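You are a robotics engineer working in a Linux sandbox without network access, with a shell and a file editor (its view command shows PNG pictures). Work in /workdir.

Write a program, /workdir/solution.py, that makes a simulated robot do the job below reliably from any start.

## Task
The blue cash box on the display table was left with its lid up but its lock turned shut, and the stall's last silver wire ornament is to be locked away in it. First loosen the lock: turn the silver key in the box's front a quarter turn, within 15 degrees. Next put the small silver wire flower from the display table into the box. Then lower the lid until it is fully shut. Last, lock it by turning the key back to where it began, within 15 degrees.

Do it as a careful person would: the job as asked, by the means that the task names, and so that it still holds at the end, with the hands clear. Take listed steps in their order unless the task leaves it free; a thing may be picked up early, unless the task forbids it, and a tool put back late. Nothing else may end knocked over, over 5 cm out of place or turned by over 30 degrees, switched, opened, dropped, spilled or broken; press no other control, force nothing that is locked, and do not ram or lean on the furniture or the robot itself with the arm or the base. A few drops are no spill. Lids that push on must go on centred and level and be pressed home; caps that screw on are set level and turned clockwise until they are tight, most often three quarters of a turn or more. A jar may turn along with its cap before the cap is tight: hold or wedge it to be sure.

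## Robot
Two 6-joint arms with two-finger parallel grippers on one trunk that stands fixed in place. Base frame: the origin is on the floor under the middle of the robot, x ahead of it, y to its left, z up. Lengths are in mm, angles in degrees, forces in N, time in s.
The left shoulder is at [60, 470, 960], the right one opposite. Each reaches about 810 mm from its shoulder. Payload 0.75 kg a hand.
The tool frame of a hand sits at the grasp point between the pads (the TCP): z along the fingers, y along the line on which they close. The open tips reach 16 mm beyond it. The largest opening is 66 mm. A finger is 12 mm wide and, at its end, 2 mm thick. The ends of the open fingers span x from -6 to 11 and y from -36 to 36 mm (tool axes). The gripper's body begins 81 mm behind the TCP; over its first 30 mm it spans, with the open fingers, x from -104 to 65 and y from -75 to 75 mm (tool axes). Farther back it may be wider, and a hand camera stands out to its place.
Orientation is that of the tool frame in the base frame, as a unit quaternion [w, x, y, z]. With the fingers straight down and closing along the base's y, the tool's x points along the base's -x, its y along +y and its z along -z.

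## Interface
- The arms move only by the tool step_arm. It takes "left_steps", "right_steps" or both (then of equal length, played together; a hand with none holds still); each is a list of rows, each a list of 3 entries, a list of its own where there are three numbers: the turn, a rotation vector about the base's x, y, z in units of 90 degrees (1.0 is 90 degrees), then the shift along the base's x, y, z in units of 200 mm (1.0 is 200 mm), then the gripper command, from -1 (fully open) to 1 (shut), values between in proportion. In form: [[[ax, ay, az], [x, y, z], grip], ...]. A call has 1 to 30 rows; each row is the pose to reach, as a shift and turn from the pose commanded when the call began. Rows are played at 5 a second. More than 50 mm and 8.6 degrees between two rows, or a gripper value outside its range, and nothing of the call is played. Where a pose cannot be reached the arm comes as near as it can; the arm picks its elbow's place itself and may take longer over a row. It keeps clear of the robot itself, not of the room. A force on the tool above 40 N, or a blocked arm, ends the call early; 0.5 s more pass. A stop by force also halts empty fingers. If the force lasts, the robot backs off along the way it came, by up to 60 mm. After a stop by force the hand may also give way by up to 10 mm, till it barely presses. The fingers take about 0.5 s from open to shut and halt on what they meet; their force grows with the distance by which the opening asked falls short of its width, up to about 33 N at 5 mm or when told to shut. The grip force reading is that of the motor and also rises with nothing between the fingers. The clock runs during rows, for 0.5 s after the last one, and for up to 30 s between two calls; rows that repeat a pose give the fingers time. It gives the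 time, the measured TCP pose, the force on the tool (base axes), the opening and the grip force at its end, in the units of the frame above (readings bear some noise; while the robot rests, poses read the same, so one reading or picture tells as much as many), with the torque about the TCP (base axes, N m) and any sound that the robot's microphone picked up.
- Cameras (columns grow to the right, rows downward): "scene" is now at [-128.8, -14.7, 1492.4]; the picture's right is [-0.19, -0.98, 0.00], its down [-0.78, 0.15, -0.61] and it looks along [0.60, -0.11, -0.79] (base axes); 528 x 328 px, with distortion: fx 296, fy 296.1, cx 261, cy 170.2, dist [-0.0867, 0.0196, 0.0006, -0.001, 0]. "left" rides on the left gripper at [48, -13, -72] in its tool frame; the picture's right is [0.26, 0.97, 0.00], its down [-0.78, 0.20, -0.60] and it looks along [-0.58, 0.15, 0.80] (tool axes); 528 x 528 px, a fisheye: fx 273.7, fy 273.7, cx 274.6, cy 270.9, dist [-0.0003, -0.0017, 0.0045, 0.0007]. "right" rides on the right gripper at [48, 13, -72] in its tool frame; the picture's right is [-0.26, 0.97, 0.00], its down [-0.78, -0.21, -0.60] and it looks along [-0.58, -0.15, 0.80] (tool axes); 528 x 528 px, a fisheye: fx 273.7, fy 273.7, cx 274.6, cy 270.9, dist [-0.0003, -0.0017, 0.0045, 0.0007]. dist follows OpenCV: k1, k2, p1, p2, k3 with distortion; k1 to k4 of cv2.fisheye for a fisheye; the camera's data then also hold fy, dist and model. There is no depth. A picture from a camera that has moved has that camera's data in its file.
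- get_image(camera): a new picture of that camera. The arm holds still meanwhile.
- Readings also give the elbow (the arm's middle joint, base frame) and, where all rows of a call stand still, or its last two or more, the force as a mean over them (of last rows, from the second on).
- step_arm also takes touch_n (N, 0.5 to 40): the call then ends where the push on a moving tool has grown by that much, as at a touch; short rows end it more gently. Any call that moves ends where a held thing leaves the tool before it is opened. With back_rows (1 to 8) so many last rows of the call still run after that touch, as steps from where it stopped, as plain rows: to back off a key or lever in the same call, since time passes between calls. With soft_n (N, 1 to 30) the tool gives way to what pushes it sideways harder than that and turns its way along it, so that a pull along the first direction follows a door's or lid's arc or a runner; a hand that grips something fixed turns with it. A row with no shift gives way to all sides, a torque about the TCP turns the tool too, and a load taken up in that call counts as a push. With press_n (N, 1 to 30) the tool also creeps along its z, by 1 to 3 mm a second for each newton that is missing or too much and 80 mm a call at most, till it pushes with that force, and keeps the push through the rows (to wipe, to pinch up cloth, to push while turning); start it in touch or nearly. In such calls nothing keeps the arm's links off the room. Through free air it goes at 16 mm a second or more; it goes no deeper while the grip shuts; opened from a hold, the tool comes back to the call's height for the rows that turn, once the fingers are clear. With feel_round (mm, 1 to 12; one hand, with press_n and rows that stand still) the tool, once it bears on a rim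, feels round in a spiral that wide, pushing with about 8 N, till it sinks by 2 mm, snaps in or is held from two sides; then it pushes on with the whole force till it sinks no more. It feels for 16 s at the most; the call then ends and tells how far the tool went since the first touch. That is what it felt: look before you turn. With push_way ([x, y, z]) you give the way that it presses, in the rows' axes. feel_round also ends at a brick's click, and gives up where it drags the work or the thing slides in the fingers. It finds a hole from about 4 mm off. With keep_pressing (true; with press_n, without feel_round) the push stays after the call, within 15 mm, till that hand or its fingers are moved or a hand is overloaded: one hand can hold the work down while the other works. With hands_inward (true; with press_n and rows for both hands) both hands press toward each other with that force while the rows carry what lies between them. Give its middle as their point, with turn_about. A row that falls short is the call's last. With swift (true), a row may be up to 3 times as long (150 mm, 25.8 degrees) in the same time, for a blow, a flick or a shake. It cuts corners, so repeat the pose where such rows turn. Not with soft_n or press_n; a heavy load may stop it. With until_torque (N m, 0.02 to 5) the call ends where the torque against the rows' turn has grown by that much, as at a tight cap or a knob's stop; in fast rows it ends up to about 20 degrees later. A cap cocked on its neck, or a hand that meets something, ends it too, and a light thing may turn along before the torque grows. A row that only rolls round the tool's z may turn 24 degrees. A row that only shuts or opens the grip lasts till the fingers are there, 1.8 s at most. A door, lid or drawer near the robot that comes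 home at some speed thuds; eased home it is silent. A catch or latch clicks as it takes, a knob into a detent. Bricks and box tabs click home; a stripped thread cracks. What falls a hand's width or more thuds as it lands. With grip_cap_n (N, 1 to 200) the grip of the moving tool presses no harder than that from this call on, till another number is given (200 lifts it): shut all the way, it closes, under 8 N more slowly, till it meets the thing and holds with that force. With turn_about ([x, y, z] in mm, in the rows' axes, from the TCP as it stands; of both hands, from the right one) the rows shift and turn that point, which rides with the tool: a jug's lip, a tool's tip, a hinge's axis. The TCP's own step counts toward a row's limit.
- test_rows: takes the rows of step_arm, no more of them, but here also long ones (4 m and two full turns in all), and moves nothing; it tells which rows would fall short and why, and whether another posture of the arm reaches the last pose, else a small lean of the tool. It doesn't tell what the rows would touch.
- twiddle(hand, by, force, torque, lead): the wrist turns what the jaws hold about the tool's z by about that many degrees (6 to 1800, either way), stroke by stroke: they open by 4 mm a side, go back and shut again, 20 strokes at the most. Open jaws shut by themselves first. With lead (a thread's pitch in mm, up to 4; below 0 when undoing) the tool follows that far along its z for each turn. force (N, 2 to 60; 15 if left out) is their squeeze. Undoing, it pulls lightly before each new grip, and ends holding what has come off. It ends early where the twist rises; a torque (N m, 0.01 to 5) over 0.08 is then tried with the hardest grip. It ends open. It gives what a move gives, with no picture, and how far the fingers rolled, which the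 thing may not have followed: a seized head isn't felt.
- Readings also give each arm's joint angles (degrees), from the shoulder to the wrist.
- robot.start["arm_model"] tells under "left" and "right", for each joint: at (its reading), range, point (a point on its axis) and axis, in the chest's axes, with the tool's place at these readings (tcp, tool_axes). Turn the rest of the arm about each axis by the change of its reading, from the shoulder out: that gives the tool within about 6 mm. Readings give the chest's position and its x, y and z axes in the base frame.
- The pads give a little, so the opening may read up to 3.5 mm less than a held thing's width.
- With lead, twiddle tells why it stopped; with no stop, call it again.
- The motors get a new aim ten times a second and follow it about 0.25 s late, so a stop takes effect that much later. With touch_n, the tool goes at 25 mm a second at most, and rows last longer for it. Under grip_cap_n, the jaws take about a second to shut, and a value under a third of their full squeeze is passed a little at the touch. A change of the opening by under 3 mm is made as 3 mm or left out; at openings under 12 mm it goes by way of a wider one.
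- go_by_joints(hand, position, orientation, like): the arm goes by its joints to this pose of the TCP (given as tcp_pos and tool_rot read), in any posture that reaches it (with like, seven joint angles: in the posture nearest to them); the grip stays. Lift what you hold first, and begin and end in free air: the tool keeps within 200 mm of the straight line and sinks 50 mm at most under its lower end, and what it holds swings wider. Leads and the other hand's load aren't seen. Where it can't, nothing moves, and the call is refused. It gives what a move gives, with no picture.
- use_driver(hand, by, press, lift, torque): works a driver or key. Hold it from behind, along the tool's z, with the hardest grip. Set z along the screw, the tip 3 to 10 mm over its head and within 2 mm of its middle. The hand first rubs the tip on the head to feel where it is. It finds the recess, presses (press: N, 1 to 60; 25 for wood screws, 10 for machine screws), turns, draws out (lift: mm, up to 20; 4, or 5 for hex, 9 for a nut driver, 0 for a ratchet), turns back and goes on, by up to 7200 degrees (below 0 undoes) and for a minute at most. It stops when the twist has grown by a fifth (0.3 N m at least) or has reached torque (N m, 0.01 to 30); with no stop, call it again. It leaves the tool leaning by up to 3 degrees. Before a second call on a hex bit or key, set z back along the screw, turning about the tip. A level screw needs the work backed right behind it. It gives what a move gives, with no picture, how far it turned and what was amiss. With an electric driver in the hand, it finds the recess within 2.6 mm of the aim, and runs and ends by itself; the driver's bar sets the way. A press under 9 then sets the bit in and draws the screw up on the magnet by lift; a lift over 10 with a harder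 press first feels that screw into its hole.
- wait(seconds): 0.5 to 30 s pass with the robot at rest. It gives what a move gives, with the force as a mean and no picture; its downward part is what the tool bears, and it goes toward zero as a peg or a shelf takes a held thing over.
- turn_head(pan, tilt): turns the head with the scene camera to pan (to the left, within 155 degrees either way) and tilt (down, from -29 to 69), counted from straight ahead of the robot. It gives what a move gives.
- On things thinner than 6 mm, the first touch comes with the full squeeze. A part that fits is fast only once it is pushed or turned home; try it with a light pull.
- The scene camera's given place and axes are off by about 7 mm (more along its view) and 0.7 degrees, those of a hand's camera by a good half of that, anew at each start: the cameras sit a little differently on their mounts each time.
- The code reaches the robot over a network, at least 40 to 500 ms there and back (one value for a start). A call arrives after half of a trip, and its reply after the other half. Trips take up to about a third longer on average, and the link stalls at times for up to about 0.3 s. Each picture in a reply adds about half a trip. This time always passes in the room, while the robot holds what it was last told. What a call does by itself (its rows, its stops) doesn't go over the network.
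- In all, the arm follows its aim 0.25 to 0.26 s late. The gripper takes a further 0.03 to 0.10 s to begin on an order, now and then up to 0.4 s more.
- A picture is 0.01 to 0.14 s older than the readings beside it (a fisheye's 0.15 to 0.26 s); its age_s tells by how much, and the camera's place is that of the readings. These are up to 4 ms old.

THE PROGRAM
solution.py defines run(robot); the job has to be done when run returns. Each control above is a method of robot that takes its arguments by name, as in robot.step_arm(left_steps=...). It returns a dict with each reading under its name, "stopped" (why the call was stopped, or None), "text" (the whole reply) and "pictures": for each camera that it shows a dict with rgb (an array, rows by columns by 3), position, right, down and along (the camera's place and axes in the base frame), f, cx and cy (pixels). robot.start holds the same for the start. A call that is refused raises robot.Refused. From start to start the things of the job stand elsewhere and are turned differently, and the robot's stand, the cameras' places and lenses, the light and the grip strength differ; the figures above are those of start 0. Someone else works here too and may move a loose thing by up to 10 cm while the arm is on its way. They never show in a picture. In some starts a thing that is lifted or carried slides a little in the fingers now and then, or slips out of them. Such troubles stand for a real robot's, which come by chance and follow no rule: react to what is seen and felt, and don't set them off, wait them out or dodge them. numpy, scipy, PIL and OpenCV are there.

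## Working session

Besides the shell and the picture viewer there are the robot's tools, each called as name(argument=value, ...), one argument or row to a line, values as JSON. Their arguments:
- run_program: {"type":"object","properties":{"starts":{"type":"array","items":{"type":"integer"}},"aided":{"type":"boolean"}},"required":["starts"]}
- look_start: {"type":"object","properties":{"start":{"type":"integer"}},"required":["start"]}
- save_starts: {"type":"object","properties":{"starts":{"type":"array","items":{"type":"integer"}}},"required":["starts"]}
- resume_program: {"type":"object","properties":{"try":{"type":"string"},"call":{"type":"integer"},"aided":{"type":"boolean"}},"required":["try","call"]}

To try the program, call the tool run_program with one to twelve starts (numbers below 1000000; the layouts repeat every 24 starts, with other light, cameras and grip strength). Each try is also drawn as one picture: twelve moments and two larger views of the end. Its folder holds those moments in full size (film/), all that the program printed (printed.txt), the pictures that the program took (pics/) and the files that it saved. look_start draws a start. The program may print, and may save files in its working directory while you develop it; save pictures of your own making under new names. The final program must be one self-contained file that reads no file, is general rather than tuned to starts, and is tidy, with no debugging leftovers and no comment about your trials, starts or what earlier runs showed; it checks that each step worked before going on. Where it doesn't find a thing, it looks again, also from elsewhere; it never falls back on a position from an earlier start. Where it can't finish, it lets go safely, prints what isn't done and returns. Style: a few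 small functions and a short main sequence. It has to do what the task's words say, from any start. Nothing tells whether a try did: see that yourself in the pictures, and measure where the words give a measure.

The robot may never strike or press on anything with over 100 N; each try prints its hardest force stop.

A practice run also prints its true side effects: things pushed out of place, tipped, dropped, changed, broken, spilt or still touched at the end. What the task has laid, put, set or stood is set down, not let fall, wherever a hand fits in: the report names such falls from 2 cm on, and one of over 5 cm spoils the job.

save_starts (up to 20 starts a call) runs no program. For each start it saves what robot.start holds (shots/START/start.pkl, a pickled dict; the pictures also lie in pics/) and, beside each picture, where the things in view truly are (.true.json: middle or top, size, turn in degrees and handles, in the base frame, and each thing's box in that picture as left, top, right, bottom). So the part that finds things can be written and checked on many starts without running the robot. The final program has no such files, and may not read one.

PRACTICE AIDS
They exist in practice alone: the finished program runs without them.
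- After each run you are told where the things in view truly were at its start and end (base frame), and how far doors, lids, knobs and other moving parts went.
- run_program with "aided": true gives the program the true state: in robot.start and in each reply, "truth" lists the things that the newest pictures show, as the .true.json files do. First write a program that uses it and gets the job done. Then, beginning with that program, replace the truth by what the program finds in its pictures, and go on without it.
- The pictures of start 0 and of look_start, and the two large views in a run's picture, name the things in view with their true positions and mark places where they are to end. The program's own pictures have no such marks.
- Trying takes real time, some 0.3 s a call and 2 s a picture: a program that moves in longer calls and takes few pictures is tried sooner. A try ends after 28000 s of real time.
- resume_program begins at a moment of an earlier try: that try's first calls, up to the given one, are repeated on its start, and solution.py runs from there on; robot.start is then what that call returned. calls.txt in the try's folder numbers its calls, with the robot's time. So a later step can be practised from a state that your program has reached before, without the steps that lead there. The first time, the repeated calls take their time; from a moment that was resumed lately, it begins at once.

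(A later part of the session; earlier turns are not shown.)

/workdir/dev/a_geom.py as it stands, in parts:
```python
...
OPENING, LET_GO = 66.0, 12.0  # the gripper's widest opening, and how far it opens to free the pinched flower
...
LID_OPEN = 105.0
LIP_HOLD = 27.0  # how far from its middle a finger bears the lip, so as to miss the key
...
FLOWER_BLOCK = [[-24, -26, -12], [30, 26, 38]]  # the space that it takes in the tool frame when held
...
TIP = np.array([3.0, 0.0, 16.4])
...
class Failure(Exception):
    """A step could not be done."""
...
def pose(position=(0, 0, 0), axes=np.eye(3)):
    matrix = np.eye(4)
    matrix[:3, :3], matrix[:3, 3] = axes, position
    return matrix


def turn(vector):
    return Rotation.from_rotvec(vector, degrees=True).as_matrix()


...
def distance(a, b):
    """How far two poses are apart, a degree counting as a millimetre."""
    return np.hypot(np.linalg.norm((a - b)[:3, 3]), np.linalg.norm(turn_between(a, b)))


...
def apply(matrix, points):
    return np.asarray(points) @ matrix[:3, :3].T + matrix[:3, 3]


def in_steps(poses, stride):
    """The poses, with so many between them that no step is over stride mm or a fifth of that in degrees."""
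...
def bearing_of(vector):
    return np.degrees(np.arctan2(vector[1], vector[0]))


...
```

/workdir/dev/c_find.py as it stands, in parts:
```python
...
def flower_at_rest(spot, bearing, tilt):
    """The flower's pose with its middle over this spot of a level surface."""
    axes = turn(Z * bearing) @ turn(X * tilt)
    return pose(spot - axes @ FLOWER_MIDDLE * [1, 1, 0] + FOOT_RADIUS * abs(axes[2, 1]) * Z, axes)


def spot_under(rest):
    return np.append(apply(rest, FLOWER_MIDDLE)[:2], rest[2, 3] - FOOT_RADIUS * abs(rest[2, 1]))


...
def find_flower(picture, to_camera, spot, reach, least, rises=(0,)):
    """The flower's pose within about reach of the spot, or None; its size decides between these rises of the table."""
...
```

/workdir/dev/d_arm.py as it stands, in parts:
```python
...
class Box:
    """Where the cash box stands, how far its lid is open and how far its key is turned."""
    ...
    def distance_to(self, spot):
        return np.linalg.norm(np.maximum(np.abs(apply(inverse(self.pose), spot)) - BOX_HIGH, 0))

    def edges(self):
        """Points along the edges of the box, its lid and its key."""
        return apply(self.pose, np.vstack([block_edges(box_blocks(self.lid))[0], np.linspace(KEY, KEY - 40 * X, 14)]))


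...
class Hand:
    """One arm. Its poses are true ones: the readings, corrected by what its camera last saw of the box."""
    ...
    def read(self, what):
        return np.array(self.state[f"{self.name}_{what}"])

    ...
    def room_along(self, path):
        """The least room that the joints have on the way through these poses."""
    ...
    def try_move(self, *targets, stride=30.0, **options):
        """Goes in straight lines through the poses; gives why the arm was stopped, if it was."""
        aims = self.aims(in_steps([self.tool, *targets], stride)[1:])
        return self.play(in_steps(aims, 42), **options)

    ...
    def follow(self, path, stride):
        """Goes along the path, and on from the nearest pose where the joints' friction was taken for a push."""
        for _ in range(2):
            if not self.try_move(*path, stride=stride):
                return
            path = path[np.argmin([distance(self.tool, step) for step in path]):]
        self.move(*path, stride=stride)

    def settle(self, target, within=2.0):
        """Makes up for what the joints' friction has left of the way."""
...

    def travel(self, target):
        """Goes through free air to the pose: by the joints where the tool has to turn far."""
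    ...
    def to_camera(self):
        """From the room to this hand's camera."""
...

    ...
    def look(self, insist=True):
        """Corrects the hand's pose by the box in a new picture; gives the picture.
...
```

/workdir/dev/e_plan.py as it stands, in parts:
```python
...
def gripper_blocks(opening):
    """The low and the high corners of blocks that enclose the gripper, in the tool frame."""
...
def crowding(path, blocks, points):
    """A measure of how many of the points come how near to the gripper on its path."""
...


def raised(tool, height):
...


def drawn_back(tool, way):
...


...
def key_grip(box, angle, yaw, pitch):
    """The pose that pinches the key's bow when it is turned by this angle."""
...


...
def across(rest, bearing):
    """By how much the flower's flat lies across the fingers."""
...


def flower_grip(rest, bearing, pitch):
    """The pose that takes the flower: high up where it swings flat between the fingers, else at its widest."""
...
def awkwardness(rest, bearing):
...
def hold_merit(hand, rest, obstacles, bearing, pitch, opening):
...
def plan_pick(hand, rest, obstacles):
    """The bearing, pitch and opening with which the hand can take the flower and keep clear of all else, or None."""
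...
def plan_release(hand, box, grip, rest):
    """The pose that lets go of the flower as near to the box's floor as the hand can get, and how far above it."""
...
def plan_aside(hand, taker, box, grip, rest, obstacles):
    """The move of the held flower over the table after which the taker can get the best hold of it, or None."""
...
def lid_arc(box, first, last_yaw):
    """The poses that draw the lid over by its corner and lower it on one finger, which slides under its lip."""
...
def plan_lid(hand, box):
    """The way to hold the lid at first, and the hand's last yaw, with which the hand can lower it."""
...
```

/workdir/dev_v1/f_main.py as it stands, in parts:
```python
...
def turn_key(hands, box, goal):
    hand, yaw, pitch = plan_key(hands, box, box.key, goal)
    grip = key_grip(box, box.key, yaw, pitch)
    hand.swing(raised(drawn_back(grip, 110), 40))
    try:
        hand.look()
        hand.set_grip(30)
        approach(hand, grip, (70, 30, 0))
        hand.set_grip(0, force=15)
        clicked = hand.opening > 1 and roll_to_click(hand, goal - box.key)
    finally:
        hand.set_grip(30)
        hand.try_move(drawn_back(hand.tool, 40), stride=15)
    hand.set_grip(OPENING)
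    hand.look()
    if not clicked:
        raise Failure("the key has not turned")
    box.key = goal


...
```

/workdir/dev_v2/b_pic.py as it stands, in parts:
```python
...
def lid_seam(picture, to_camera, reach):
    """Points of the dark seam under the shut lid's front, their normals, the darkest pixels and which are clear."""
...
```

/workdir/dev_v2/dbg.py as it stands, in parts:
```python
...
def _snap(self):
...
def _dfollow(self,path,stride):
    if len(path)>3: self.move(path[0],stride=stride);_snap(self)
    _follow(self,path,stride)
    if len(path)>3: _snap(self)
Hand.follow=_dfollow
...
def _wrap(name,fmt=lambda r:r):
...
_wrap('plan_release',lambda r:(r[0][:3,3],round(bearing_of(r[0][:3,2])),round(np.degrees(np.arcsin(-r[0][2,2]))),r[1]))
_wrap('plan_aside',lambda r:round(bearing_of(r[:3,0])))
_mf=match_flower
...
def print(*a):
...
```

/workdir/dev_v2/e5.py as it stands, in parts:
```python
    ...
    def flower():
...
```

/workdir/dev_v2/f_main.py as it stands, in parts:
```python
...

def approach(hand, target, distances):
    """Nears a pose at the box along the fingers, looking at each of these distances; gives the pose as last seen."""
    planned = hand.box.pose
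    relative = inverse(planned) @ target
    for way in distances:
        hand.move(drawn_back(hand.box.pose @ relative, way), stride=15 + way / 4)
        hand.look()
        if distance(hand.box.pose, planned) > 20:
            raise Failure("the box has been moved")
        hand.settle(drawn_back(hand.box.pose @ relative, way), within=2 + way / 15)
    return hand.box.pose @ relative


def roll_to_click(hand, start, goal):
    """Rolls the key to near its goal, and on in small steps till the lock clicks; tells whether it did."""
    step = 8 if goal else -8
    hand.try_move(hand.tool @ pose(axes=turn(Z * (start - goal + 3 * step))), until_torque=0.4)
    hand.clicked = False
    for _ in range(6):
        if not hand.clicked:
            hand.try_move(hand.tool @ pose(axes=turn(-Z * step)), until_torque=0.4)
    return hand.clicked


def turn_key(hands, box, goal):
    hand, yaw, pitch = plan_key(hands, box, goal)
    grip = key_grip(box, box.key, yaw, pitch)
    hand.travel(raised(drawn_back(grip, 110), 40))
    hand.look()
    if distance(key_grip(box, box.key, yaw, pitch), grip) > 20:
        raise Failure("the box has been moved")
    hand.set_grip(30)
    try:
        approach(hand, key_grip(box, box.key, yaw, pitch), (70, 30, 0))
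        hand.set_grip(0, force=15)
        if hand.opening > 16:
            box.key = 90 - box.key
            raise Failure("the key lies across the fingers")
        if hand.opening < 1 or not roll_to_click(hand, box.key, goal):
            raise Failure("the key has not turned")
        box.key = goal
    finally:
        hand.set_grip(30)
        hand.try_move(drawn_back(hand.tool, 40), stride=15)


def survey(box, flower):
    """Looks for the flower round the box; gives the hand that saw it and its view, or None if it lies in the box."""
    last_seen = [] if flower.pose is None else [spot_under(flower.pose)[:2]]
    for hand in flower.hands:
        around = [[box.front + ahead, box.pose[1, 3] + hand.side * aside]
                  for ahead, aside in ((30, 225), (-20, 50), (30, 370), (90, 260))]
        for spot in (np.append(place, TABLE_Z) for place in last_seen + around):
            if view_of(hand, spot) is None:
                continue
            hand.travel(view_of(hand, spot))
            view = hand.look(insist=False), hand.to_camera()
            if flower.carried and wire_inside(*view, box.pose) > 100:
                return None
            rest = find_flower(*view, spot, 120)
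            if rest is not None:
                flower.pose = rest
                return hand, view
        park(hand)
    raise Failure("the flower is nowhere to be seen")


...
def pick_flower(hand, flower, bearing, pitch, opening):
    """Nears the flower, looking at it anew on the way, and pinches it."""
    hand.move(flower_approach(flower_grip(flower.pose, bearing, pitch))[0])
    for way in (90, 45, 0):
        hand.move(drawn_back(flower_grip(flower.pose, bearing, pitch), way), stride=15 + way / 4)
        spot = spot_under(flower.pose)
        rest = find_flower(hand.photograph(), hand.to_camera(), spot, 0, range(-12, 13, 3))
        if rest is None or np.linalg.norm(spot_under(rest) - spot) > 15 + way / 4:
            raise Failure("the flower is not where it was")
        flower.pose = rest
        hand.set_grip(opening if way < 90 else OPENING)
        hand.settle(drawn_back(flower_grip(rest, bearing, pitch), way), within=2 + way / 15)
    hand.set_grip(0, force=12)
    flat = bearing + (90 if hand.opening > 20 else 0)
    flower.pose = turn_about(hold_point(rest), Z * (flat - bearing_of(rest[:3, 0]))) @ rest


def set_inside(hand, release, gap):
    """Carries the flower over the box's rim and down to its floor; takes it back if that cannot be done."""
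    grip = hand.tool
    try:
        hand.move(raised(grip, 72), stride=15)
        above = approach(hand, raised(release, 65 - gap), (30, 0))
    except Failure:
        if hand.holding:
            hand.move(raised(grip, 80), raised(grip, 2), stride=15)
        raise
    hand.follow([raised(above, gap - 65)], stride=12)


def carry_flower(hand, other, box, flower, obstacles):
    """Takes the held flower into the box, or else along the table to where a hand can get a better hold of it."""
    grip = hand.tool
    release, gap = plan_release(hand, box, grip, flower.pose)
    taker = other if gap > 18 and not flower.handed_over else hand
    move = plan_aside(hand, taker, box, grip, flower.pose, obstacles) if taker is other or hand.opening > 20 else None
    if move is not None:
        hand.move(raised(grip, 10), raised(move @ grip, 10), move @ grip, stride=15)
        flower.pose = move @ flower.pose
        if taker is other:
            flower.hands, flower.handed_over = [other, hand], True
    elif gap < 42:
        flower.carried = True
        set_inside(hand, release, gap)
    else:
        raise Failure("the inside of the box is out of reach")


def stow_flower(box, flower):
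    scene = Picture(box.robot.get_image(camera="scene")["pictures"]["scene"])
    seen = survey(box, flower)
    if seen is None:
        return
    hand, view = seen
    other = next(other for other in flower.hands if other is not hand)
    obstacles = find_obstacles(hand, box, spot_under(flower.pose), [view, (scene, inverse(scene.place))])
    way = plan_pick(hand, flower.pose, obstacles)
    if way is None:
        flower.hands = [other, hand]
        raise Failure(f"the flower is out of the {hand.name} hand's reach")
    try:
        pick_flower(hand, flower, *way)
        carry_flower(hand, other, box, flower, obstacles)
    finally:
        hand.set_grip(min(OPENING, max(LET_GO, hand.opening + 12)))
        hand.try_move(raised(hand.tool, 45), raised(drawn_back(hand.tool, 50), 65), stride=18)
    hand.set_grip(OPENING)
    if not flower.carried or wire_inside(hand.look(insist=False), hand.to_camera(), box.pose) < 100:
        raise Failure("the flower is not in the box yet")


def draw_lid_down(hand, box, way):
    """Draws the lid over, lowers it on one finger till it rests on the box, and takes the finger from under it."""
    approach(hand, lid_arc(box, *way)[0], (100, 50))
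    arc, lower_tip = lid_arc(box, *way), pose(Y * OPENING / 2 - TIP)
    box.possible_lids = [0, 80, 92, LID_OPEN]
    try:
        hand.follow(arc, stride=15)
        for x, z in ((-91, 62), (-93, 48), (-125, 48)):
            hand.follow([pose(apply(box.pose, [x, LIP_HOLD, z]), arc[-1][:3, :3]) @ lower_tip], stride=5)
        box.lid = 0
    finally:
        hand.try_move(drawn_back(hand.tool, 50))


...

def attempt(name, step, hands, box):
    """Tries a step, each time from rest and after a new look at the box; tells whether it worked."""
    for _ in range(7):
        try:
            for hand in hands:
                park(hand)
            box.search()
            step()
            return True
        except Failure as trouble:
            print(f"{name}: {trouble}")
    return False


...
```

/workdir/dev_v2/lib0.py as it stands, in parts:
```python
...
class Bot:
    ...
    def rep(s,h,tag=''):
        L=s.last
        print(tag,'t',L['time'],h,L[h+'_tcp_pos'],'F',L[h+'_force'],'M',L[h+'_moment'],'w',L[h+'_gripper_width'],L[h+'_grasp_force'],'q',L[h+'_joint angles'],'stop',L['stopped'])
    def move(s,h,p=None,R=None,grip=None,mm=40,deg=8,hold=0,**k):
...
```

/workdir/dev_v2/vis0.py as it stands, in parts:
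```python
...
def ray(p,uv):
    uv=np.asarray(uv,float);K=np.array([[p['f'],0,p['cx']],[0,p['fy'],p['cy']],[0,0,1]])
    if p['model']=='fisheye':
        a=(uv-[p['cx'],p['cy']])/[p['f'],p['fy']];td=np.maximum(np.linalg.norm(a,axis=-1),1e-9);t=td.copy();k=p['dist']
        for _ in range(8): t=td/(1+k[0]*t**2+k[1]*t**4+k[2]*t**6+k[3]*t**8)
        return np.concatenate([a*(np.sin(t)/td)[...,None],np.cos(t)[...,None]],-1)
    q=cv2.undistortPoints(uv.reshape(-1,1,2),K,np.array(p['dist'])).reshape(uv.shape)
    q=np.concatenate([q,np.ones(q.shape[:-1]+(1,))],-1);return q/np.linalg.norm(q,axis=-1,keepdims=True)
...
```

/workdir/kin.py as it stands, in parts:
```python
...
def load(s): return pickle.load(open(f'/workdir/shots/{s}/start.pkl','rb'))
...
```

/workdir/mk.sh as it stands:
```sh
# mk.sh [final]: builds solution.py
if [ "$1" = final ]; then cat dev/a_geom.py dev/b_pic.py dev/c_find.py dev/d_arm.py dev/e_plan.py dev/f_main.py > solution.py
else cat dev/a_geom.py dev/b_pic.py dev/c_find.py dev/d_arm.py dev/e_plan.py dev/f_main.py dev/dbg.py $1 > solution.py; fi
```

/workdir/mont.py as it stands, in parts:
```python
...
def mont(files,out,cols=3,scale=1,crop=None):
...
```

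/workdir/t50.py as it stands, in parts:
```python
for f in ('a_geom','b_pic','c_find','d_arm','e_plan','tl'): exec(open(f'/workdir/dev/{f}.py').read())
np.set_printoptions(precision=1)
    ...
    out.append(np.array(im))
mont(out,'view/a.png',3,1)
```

```bash
cd /workdir && cat > sub.py <<'E'
def sub(p,*pairs):
    s=open(p).read()
    for a,b in pairs:
        assert s.count(a)==1,(p,a,s.count(a))
        s=s.replace(a,b)
    open(p,'w').write(s)
def between(p,a,b,new):
    s=open(p).read();i=s.index(a);j=s.index(b,i) if b else len(s)
    open(p,'w').write(s[:i]+new+s[j:])
E
python - <<'E'
from sub import *
p='dev/f_main.py'
between(p,'def approach','def roll_to_click','''def approach(hand, target, distances):
    """Nears a pose at the box along the fingers, looking at each of these distances."""
    for way in distances:
        hand.move(drawn_back(target, way), stride=15 + way / 4)
        hand.look()
        hand.settle(drawn_back(target, way), within=2 + way / 15)


''')
sub(p,('''    if distance(key_grip(box, box.key, yaw, pitch), grip) > 20:
        raise Failure("the box has been moved")
''',''),
('approach(hand, key_grip(box, box.key, yaw, pitch), (70, 30, 0))','approach(hand, grip, (70, 30, 0))'),
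('find_flower(*view, spot, 120)','find_flower(*view, spot, 120, 0.55)'),
('spot, 0, range(-12, 13, 3))','spot, 0, 0.45, range(-12, 13, 3))'),
('''        above = approach(hand, raised(release, 65 - gap), (30, 0))
''','''        approach(hand, raised(release, 65 - gap), (30, 0))
'''),
('hand.follow([raised(above, gap - 65)], stride=12)','hand.follow([release], stride=12)'),
('min(OPENING, max(LET_GO, hand.opening + 12))','min(OPENING, hand.opening + LET_GO)'),
('for _ in range(7):','for _ in range(8):'))
between(p,'''    taker = other if gap > 18''','def stow_flower','''    takers = [hand] * (hand.opening > 20) + [other] * (not flower.handed_over) if gap > 12 else []
    for taker in takers:
        move = plan_aside(hand, taker, box, grip, flower.pose, obstacles)
        if move is not None:
            hand.move(raised(grip, 10), raised(move @ grip, 10), move @ grip, stride=15)
            flower.pose = move @ flower.pose
            if taker is other:
                flower.hands, flower.handed_over = [other, hand], True
            return
    if gap > 42:
        raise Failure("the inside of the box is out of reach")
    flower.carried = True
    set_inside(hand, release, gap)


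''')
between(p,'def draw_lid_down','def attempt','''def slip_out(hand, box, axes):
    """Lowers the finger that bears the lid's lip past the box's rim, a little farther out where it lands on it."""
    for x in (-91, -97, -103):
        above, below = (pose(apply(box.pose, [x, LIP_HOLD, z]), axes) @ pose(Y * OPENING / 2 - TIP) for z in (63, 47))
        hand.follow([above, below], stride=5)
        lag = (hand.tool - below)[2, 3]
        if lag < 7:
            return
        hand.move(raised(hand.tool, lag + 3), stride=5)


def lower_lid(hand, box, arc):
    """Draws the lid over and lowers it on one finger. The lid will block the view, so the hand looks first."""
    approach(hand, arc[-1], (70, 45))
    correction = hand.shift, hand.lean
    hand.move(raised(hand.tool, 60))
    hand.travel(drawn_back(arc[0], 110))
    approach(hand, arc[0], (100, 50))
    box.possible_lids = [0, 80, 92, LID_OPEN]
    try:
        hand.follow(arc[:6], stride=15)
        hand.shift, hand.lean = correction
        hand.follow(arc[6:], stride=15)
        slip_out(hand, box, arc[-1][:3, :3])
        box.lid = 0
    finally:
        hand.try_move(drawn_back(hand.tool, 35), stride=8)
    hand.move(drawn_back(hand.tool, 45))


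def shut_lid(hand, box):
    arc = lid_arc(box, *plan_lid(hand, box))
    hand.travel(raised(drawn_back(arc[-1], 80), 40))
    if box.lid:
        lower_lid(hand, box, arc)
    if lid_seam(hand.look(), hand.to_camera() @ box.pose, 2)[3].mean() < 0.6:
        raise Failure("the lid is not shut")
    box.possible_lids = [0]


''')
E
cat > t51.py <<'E'
for f in ('a_geom','b_pic','c_find','d_arm','e_plan','tl'): exec(open(f'/workdir/dev/{f}.py').read())
from kin import load
import matplotlib;matplotlib.use('Agg');import matplotlib.pyplot as plt
np.set_printoptions(precision=0)
class R: pass
cases=[('109',6,9,(547.9,-113.1),90,(-32,42),46),('53',6,9,(618.2,-51.9),113,(16,48),46),('43',6,9,(556.5,-112.9),90,(-26,48),46),('54',6,9,(613.3,-178),79,(-32,42),46),('71',8,11,(618.8,-105.7),-109,(28,56),6),('43',6,9,(556.5,-112.9),-26,(-26,48),6)]
fig,ax=plt.subplots(2,3,figsize=(18,13))
for a,(s,c,n,sp,yaw,way,op) in zip(ax.flat,cases):
    r=R();r.start=load(int(s)%24)
    cl,spot,bp=pickle.load(open(f'runs/018_start{s}/clutter{c:02d}.pkl','rb'))
    h=pickle.load(open(glob.glob(f'runs/018_start{s}/h{n:02d}*')[0],'rb'))
    box=Box(r);box.pose=bp;box.front=min(bp[0,3],641)-45
    L,Rr=Hand(r,'left',box),Hand(r,'right',box)
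    Rr.shift,Rr.lean=(h['tool']-h['reading'])[:3,3],h['tool'][:3,:3]@h['reading'][:3,:3].T
    Rr.state={**r.start,'right_gripper_width':op}
    ob=np.vstack([cl,box.edges()])
    rest=flower_at_rest(np.array([*sp,740.]),yaw,0);grip=flower_grip(rest,*way)
    rest=flower_at_rest(np.array([*sp,740.]),way[0]+(90 if op>20 else 0),0)
    t=time.time();print(s,'gap',plan_release(Rr,box,grip,rest)[1],round(time.time()-t,1))
    a.scatter(-ob[:,1],ob[:,0],c=ob[:,2],s=4);a.set_aspect('equal');a.plot(-sp[1],sp[0],'ro');a.set_title(s)
    for tk,col in ((Rr,'g'),(L,'m')):
        t=time.time();m=plan_aside(Rr,tk,box,grip,rest,ob);t=time.time()-t
        if m is None: print('   ',tk.name,None,round(t,1));continue
        r2=m@rest;w=plan_pick(tk,r2,ob);q=spot_under(r2)
        tk2=Hand(r,tk.name,box);tk2.state={**r.start,tk.name+'_gripper_width':6}
        print('   ',tk.name,q,round(bearing_of(m[:3,0])),np.array(w),'across',round(across(r2,w[0])),'merit',round(hold_merit(tk,r2,ob,*w),1),'gap',plan_release(tk2,box,flower_grip(r2,*w[:2]),r2)[1],round(t,1))
        a.plot(-q[1],q[0],col+'o');e=np.array([q-25*r2[:3,0],q+25*r2[:3,0]]);a.plot(-e[:,1],e[:,0],col)
plt.tight_layout();plt.savefig('view/a.png',dpi=80)
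E
python t51.py
```

```text
Traceback (most recent call last):
  File "/workdir/t51.py", line 3, in <module>
    import matplotlib;matplotlib.use('Agg');import matplotlib.pyplot as plt
    ^^^^^^^^^^^^^^^^^
ModuleNotFoundError: No module named 'matplotlib'
```

```bash
cd /workdir && python - <<'E'
from sub import *
sub('t51.py',("import matplotlib;matplotlib.use('Agg');import matplotlib.pyplot as plt\n",""),
("fig,ax=plt.subplots(2,3,figsize=(18,13))\nfor a,(s,c,n,sp,yaw,way,op) in zip(ax.flat,cases):","out=[]\nP=lambda q:(int(250-q[1]*.8),int(720-q[0]*.8))\nfor (s,c,n,sp,yaw,way,op) in cases:"),
("a.scatter(-ob[:,1],ob[:,0],c=ob[:,2],s=4);a.set_aspect('equal');a.plot(-sp[1],sp[0],'ro');a.set_title(s)","im=np.full((400,540,3),255,np.uint8);out.append(im);[cv2.circle(im,P(q),1,(0,int(min(255,max(0,q[2]-740)*1.5)),200),-1) for q in ob[np.argsort(ob[:,2])]];cv2.circle(im,P(sp),16,(255,0,0),1);cv2.putText(im,s,(5,20),0,.7,(0,0,0))"),
("(Rr,'g'),(L,'m')","(Rr,(0,160,0)),(L,(200,0,200))"),
("a.plot(-q[1],q[0],col+'o');e=np.array([q-25*r2[:3,0],q+25*r2[:3,0]]);a.plot(-e[:,1],e[:,0],col)","cv2.circle(im,P(q),16,col,1);cv2.line(im,P(q-25*r2[:3,0]),P(q+25*r2[:3,0]),col,2)"),
("plt.tight_layout();plt.savefig('view/a.png',dpi=80)","mont(out,'view/a.png',3,1)"))
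E
python t51.py
```

```text
109 gap 22.0 2.8
    right [ 548. -113.  740.] 0 [-32.  48.  66.] across 90 merit -3.6 gap 14.5 2.0
    left None 1.9
53 gap 19.0 2.7
    right [558. -52. 740.] 0 [16. 42. 66.] across 90 merit -3.0 gap 19.0 3.3
    left [558. -52. 740.] 0 [-40.  48.  58.] across 34 merit -4.9 gap 1.0 3.3
43 gap 20.5 2.8
    right [ 556. -113.  740.] 0 [-26.  48.  66.] across 90 merit -2.8 gap 14.5 2.1
    left None 2.0
54 gap 10.0 2.4
    right [ 583. -148.  740.] 30 [-26.  65.  66.] across 66 merit -4.4 gap 1.0 3.3
    left None 3.0
71 gap inf 0.4
    right [ 619. -106.  740.] 0 [22. 56. 66.] across 6 merit 3.6 gap inf 1.9
    left None 2.1
43 gap 13.0 2.7
    right [ 556. -113.  740.] 0 [-26.  48.  66.] across 0 merit 3.5 gap 11.5 1.8
    left None 1.9
```

View /workdir/view/a.png

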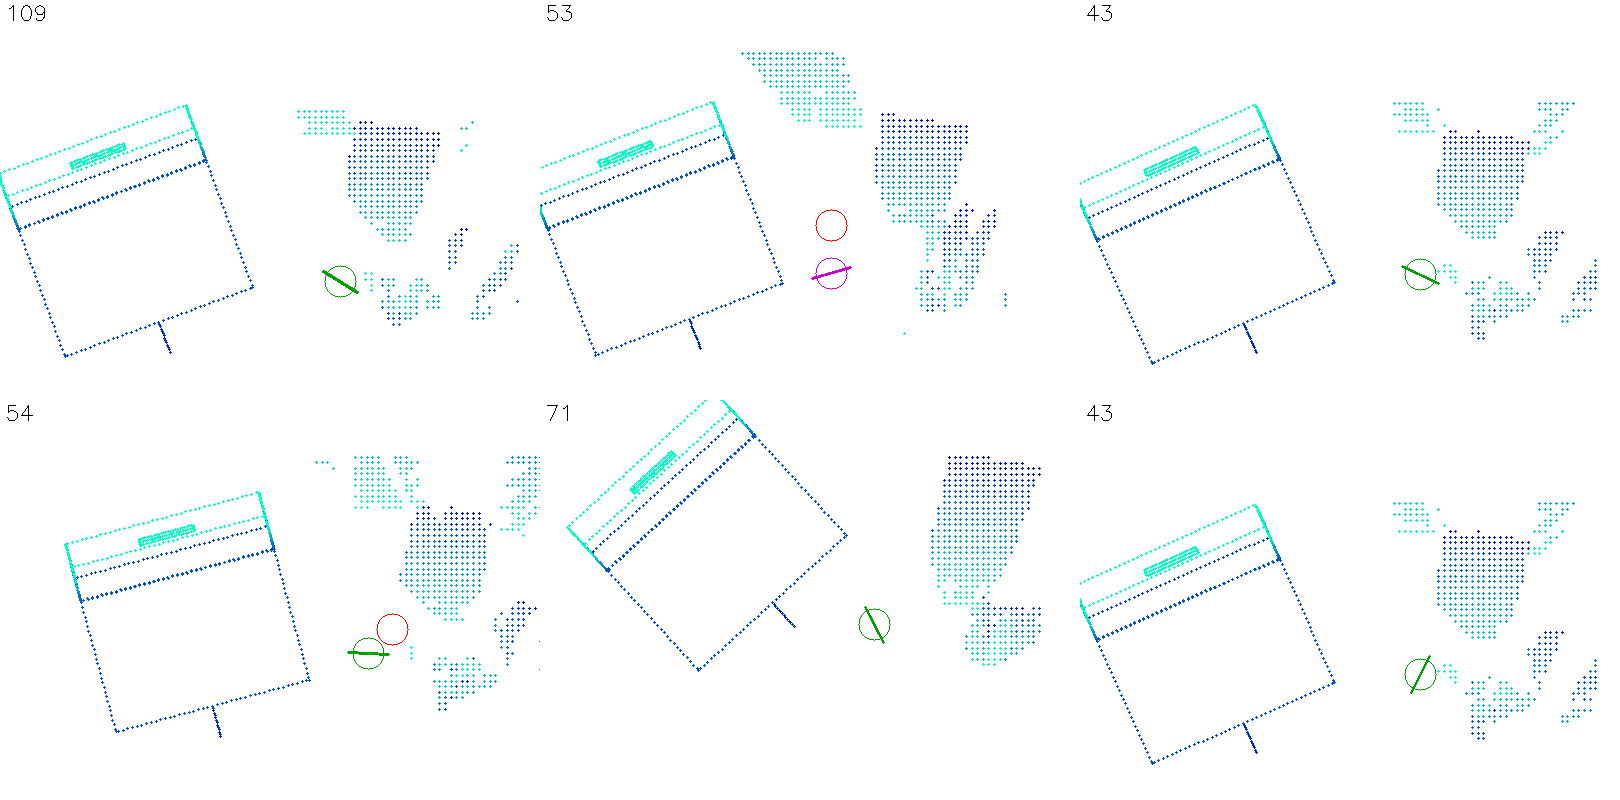

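```bash
cd /workdir && cat > t52.py <<'E'
src=open('t51.py').read()
exec(src.split("    t=time.time();print")[0]+'''
    if op<20: continue
    print('==',s,sp,way,'front',round(box.front))
    start=spot_under(rest);blocks=np.concatenate([gripper_blocks(58),np.array(FLOWER_BLOCK)[:,None]],axis=1)
    for x in (box.front-15,box.front,box.front+25):
      for y in range(-130,-10,20):
        spot=np.array([x,y,740.])
        if box.distance_to(spot)<45: continue
        l=''
        for b in range(-56,41,8):
            g=raised(pose(spot,turn(Z*(b-way[0])))@pose(-start)@grip,10)
            c=crowding([g],blocks,ob)
            l+=' xxx' if Rr.room_along([g])<1 else f' {c:3.1f}'
        l+=' |'
        for b in range(-56,41,8):
            l+=' %3.0f'%max(-99,max(hold_merit(Rr,flower_at_rest(spot,b,0),ob,b,p,60) for p in (48,62)))
        l+=' | L %3.0f'%max(-99,max(hold_merit(L,flower_at_rest(spot,b,0),ob,b,p,60) for p in (42,48) for b in (-40,-34,-28,-22)))
        print(round(x),y,l)
''')
E
python t52.py
```

```text
== 109 (547.9, -113.1) (-32, 42) front 532
517 -130  xxx 1.5 1.5 1.3 1.4 1.6 2.1 2.7 3.1 3.5 3.8 xxx xxx | -99 -99   3   3   0  -2  -4  -6  -8  -9 -11 -14 -13 | L -99
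517 -110  xxx xxx 0.0 0.0 0.0 0.0 0.0 0.2 0.9 2.0 3.1 xxx xxx | -99 -99   1   3   3   3   3   1  -3  -5  -9 -10 -30 | L -20
517 -90  xxx xxx xxx 0.0 0.0 0.0 0.0 0.0 0.0 0.0 0.6 xxx xxx | -99 -99 -99   3   3   3   3   3   3   3  -2  -6 -95 | L   3
517 -70  xxx xxx xxx xxx 0.0 0.0 0.0 0.0 0.0 0.0 0.0 xxx xxx | -99 -99 -99 -55   3   3   3   3   3   3   3   1 -99 | L   3
517 -50  xxx xxx xxx xxx 0.5 0.2 0.0 0.0 0.0 0.3 1.2 xxx xxx | -99 -99 -99 -99  -1   3   3   3   3   3   3   3 -59 | L   2
532 -130  xxx xxx 0.9 1.2 1.6 2.1 2.6 3.1 3.6 4.0 4.3 xxx xxx | -99 -99   1  -1  -3  -5  -7  -9 -10 -11 -12 -42 -12 | L -99
532 -110  xxx xxx xxx 0.0 0.0 0.0 0.2 0.9 2.2 3.3 4.0 xxx xxx | -99 -99 -73   3   3   3  -0  -3  -6  -8 -10 -12 -13 | L -99
532 -90  xxx xxx xxx 0.0 0.0 0.0 0.0 0.0 0.0 0.8 2.6 xxx xxx | -99 -99 -99   3   3   3   3   3   3  -1  -7  -8 -54 | L  -0
532 -70  xxx xxx xxx xxx 0.1 0.0 0.0 0.0 0.0 0.0 0.2 xxx xxx | -99 -99 -99 -99   3   3   3   3   3   3   2  -3 -98 | L   1
532 -50  xxx xxx xxx xxx xxx 1.8 1.4 1.0 0.6 0.3 0.2 xxx xxx | -99 -99 -99 -99 -58  -3  -1   1   2   3   3   3 -87 | L  -4
557 -130  xxx xxx xxx 1.1 1.9 2.8 3.6 4.0 4.3 4.5 xxx xxx xxx | -99 -99 -46  -5  -7  -8  -9 -10 -11 -12 -12 -99 -12 | L -99
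557 -110  xxx xxx xxx 0.0 0.0 0.6 1.7 2.8 3.7 4.1 xxx xxx xxx | -99 -99 -99   3   3  -0  -4  -7  -9 -10 -10 -48 -11 | L -99
557 -90  xxx xxx xxx xxx 0.2 0.0 0.0 0.3 1.8 2.7 3.0 xxx xxx | -99 -99 -99 -99   3   3   3  -0  -4  -6  -8 -11 -11 | L -99
557 -70  xxx xxx xxx xxx xxx 1.7 0.5 0.0 0.0 0.2 1.2 xxx xxx | -99 -99 -99 -99 -48  -2   2   3   3   0  -4  -5 -46 | L  -7
557 -50  xxx xxx xxx xxx xxx xxx 2.6 2.4 1.9 1.4 0.9 xxx xxx | -99 -99 -99 -99 -99 -25  -5  -4  -3  -1   0  -2 -71 | L  -4
== 53 (618.2, -51.9) (16, 48) front 535
520 -130  xxx 1.9 1.6 1.5 1.8 2.0 2.0 2.3 2.8 3.1 3.5 xxx xxx | -99 -28   2   1  -0  -2  -4  -5  -6  -8 -10 -11 -68 | L -99
520 -110  xxx xxx 0.2 0.1 0.0 0.0 0.0 0.2 0.8 1.8 2.7 xxx xxx | -99 -99   3   3   2   2   1   0  -2  -5  -8  -9 -99 | L -36
520 -90  xxx xxx 0.0 0.0 0.0 0.0 0.0 0.0 0.0 0.2 1.3 xxx xxx | -99 -99 -99   3   3   2   1   1   1   1  -2  -6 -99 | L   2
520 -70  xxx xxx xxx 0.0 0.0 0.0 0.0 0.0 0.0 0.0 0.1 xxx xxx | -99 -99 -99   1   3   3   3   2   1   1   1  -1 -81 | L   3
520 -50  xxx xxx xxx xxx 0.0 0.0 0.0 0.0 0.0 0.0 0.0 0.0 xxx | -99 -99 -99 -99   3   3   3   3   3   2   2   1 -48 | L   3
520 -30  xxx xxx xxx xxx xxx 0.9 0.5 0.2 1.1 1.9 2.2 1.9 xxx | -99 -99 -99 -99 -99   2   3   3   3   3   3   2 -10 | L   0
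535 -130  xxx 1.6 1.8 1.9 2.0 2.4 2.9 3.3 3.5 3.9 4.2 xxx xxx | -99 -99  -1  -3  -4  -6  -7  -8  -9  -9 -11 -14 -19 | L -99
535 -110  xxx xxx 0.0 0.0 0.0 0.1 0.7 1.5 2.4 3.2 3.5 xxx xxx | -99 -99  -0   2   1   1  -2  -4  -6  -8 -10 -10 -86 | L -99
535 -90  xxx xxx xxx 0.0 0.0 0.0 0.0 0.0 0.4 1.8 2.7 xxx xxx | -99 -99 -99   3   3   2   1   1   0  -2  -6  -8 -99 | L   1
535 -70  xxx xxx xxx xxx 0.0 0.0 0.0 0.0 0.0 0.1 1.1 xxx xxx | -99 -99 -99 -73   3   3   2   1   1   1  -1  -5 -82 | L   2
535 -50  xxx xxx xxx xxx xxx 0.0 0.0 0.0 0.0 0.0 0.0 0.0 xxx | -99 -99 -99 -99 -20   3   3   3   3   3   2   1 -45 | L   2
560 -130  xxx xxx 1.8 2.3 2.8 3.3 3.7 4.0 4.3 4.4 xxx xxx xxx | -99 -99  -7  -6  -7  -8  -9 -10 -10 -11 -12 -55 -12 | L -99
560 -110  xxx xxx xxx 0.4 1.1 1.9 2.5 3.1 3.6 3.8 4.1 xxx xxx | -99 -99 -99   1  -2  -5  -6  -7  -8  -9 -11 -13 -15 | L -99
560 -90  xxx xxx xxx xxx 0.0 0.0 0.4 1.7 2.6 3.1 3.4 xxx xxx | -99 -99 -99 -41   2   1   1  -1  -4  -6  -8  -9 -70 | L -99
560 -70  xxx xxx xxx xxx xxx 0.0 0.0 0.0 0.0 1.4 2.5 2.6 xxx | -99 -99 -99 -99 -13   3   3   3   2  -2  -5  -6 -99 | L  -6
560 -50  xxx xxx xxx xxx xxx 2.1 1.2 0.4 0.0 0.0 0.0 0.6 xxx | -99 -99 -99 -99 -99  -6  -1   2   3   2   2   0 -99 | L  -4
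== 43 (556.5, -112.9) (-26, 48) front 529
514 -130  xxx 0.1 0.0 0.3 1.1 1.8 2.3 2.7 3.0 3.3 xxx xxx xxx | -99 -99   3   3   1  -2  -4  -6  -7  -8 -10 -13 -13 | L -99
514 -110  xxx xxx 0.0 0.0 0.0 0.0 0.1 0.4 1.4 2.2 3.1 xxx xxx | -99 -99 -85   3   3   3   3   2  -2  -4  -8  -9 -39 | L  -6
514 -90  xxx xxx xxx 0.0 0.0 0.0 0.0 0.0 0.0 0.0 0.9 xxx xxx | -99 -99 -99   2   3   3   3   3   3   3  -1  -4 -81 | L   3
514 -70  xxx xxx xxx xxx 0.0 0.0 0.0 0.0 0.0 0.0 0.0 xxx xxx | -99 -99 -99 -99   3   3   3   3   3   3   3   3 -99 | L   3
514 -50  xxx xxx xxx xxx xxx 0.0 0.0 0.0 0.1 1.0 1.2 0.8 xxx | -99 -99 -99 -99 -34   3   3   3   3   3   3   3 -30 | L   3
529 -130  xxx xxx 0.3 0.9 1.4 2.0 2.6 3.0 3.6 4.0 xxx xxx xxx | -99 -99   1   1  -1  -4  -6  -8  -9 -10 -11 -35 -12 | L -99
529 -110  xxx xxx xxx 0.0 0.0 0.0 0.1 1.0 2.3 3.2 3.8 xxx xxx | -99 -99 -99   3   3   3   2  -1  -4  -7  -9 -11 -13 | L -81
529 -90  xxx xxx xxx 0.0 0.0 0.0 0.0 0.0 0.0 1.0 2.1 xxx xxx | -99 -99 -99 -45   3   3   3   3   3   0  -4  -6 -61 | L   2
529 -70  xxx xxx xxx xxx 0.0 0.0 0.0 0.0 0.0 0.0 0.0 0.1 xxx | -99 -99 -99 -99   2   3   3   3   3   3   3   1 -83 | L   3
529 -50  xxx xxx xxx xxx xxx 1.2 0.9 0.4 0.1 0.6 1.5 2.1 xxx | -99 -99 -99 -99 -99  -1   2   3   3   3   3   3 -89 | L  -1
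554 -130  xxx xxx xxx 0.5 1.9 3.0 3.6 4.0 4.2 4.3 4.3 xxx xxx | -99 -99 -99  -1  -4  -7  -9 -10 -10 -11 -12 -74 -12 | L -99
554 -110  xxx xxx xxx xxx 0.0 0.4 1.2 2.7 3.4 3.6 3.7 xxx xxx | -99 -99 -99 -13   3   3  -0  -5  -8  -9 -10 -37 -11 | L -99
554 -90  xxx xxx xxx xxx 0.0 0.0 0.0 0.0 0.9 1.7 2.4 2.8 3.1 | -99 -99 -99 -99   2   3   3   3  -1  -4  -7 -10 -17 | L -81
554 -70  xxx xxx xxx xxx xxx 0.8 0.1 0.0 0.0 0.0 0.3 1.3 1.1 | -99 -99 -99 -99 -99  -0   3   3   3   3  -1  -5 -15 | L  -7
== 54 (613.3, -178) (-32, 42) front 555
540 -130  xxx xxx 2.5 1.9 0.9 0.2 0.0 0.0 0.0 0.0 0.0 xxx xxx | -99 -99  -6  -2   0   2   3   3   3   3   3   3 -41 | L -99
555 -130  xxx xxx xxx 2.6 2.4 1.8 0.9 0.3 0.0 0.0 0.4 xxx xxx | -99 -99 -64  -3  -4  -2   0   2   3   3   3  -1 -15 | L -99
580 -130  xxx xxx xxx 2.6 2.6 2.5 2.4 1.9 0.8 0.1 xxx xxx xxx | -99 -99 -99  -5  -1  -2  -2  -2   1   2  -3 -18  -6 | L -99
```

```bash
cd /workdir && python - <<'E'
from sub import *
between('dev/e_plan.py','def plan_aside','def lid_grip','''def plan_aside(hand, taker, box, grip, rest, obstacles):
    """The move of the held flower over the table after which the taker can get a good hold of it, or None."""
    start, options = spot_under(rest), []
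    nearest = min(box.front, start[0]) - start[0]
    for spot in start + np.mgrid[nearest:nearest + 80:25, -180:181:15, 0:1].reshape(3, -1).T:
        if box.distance_to(spot) < 45:
            continue
        holds = {bearing: hold_merit(taker, flower_at_rest(spot, bearing, 0), obstacles, bearing, 48, 56)
                 for bearing in taker.side * np.arange(-40, 41, 8)}
        for twist in range(-64, 65, 8):
            move = pose(spot, turn(Z * twist)) @ pose(-start)
            merit = max(hold - awkwardness(move @ rest, bearing) for bearing, hold in holds.items())
            options.append((merit - 0.005 * distance(grip, move @ grip), move))
    blocks = np.concatenate([gripper_blocks(hand.opening + LET_GO), np.array(FLOWER_BLOCK)[:, None]], axis=1)
    bearable = crowding([raised(grip, 10)], blocks, obstacles) + 1
    for merit, move in sorted(options, key=lambda option: -option[0]):
        path = [raised(step, 10) for step in in_steps([grip, move @ grip], 25)]
        if merit > -2 and hand.room_along(path) > 1 and crowding(path, blocks, obstacles) < bearable:
            return move
    return None


''')
E
python t51.py
```

```text
109 gap 22.0 2.8
    right [532. -68. 740.] 56 [-20.  56.  66.] across 46 merit 0.9 gap 8.5 5.6
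    left [532. -68. 740.] 56 [-28.  42.  61.] across 38 merit -1.0 gap 1.0 5.5
53 gap 19.0 2.7
    right [535. -52. 740.] 16 [-20.  48.  61.] across 38 merit 2.0 gap 13.0 4.7
    left [535. -52. 740.] 16 [-22.  42.  60.] across 36 merit 1.3 gap 1.0 4.8
43 gap 20.5 2.8
    right [529. -68. 740.] 56 [-20.  48.  66.] across 40 merit 2.5 gap 11.5 6.2
    left [529. -68. 740.] 56 [-34.  48.  54.] across 26 merit 2.8 gap 1.0 6.0
54 gap 10.0 2.3
    right [ 555. -163.  740.] -16 [-8. 48. 66.] across 50 merit 0.3 gap 1.0 6.4
    left None 6.2
71 gap inf 0.4
    right [ 621. -106.  740.] 0 [22. 56. 66.] across 6 merit 3.6 gap inf 6.0
    left None 6.7
43 gap 13.0 2.7
    right [ 554. -113.  740.] 0 [-26.  48.  66.] across 0 merit 3.5 gap 11.5 5.7
    left [529. -68. 740.] 8 [-34.  48.  48.] across 16 merit 3.2 gap 1.0 5.9
```

```bash
cd /workdir && python - <<'E'
from sub import *
sub('dev/f_main.py',("[hand] * (hand.opening > 20) + [other] * (not flower.handed_over) if gap > 12 else []","[other] * (not flower.handed_over) + [hand] * (hand.opening > 20) if gap > 12 else []"))
sub('dev/dbg.py',("_wrap('plan_aside',lambda r:round(bearing_of(r[:3,0])))","_wrap('plan_aside',lambda r:round(bearing_of(r[:3,0])))"),
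("    if len(path)>3: self.move(path[0],stride=stride);_snap(self)\n","    if len(path)==6: self.move(path[0],stride=stride);_snap(self)\n"),("    if len(path)>3: _snap(self)","    if len(path)==7: _snap(self)"))
E
sh mk.sh && python -c "import ast;ast.parse(open('solution.py').read())" && grep -n "LET_GO\|pick_merit" solution.py
```

```text
17:OPENING, LET_GO = 66.0, 12.0  # the gripper's widest opening, and how far it opens to free the pinched flower
927:    blocks, rim = gripper_blocks(hand.opening + LET_GO), apply(box.pose, block_edges(box_blocks(None))[0])
962:    blocks = np.concatenate([gripper_blocks(hand.opening + LET_GO), np.array(FLOWER_BLOCK)[:, None]], axis=1)
1148:        hand.set_grip(min(OPENING, hand.opening + LET_GO))
```

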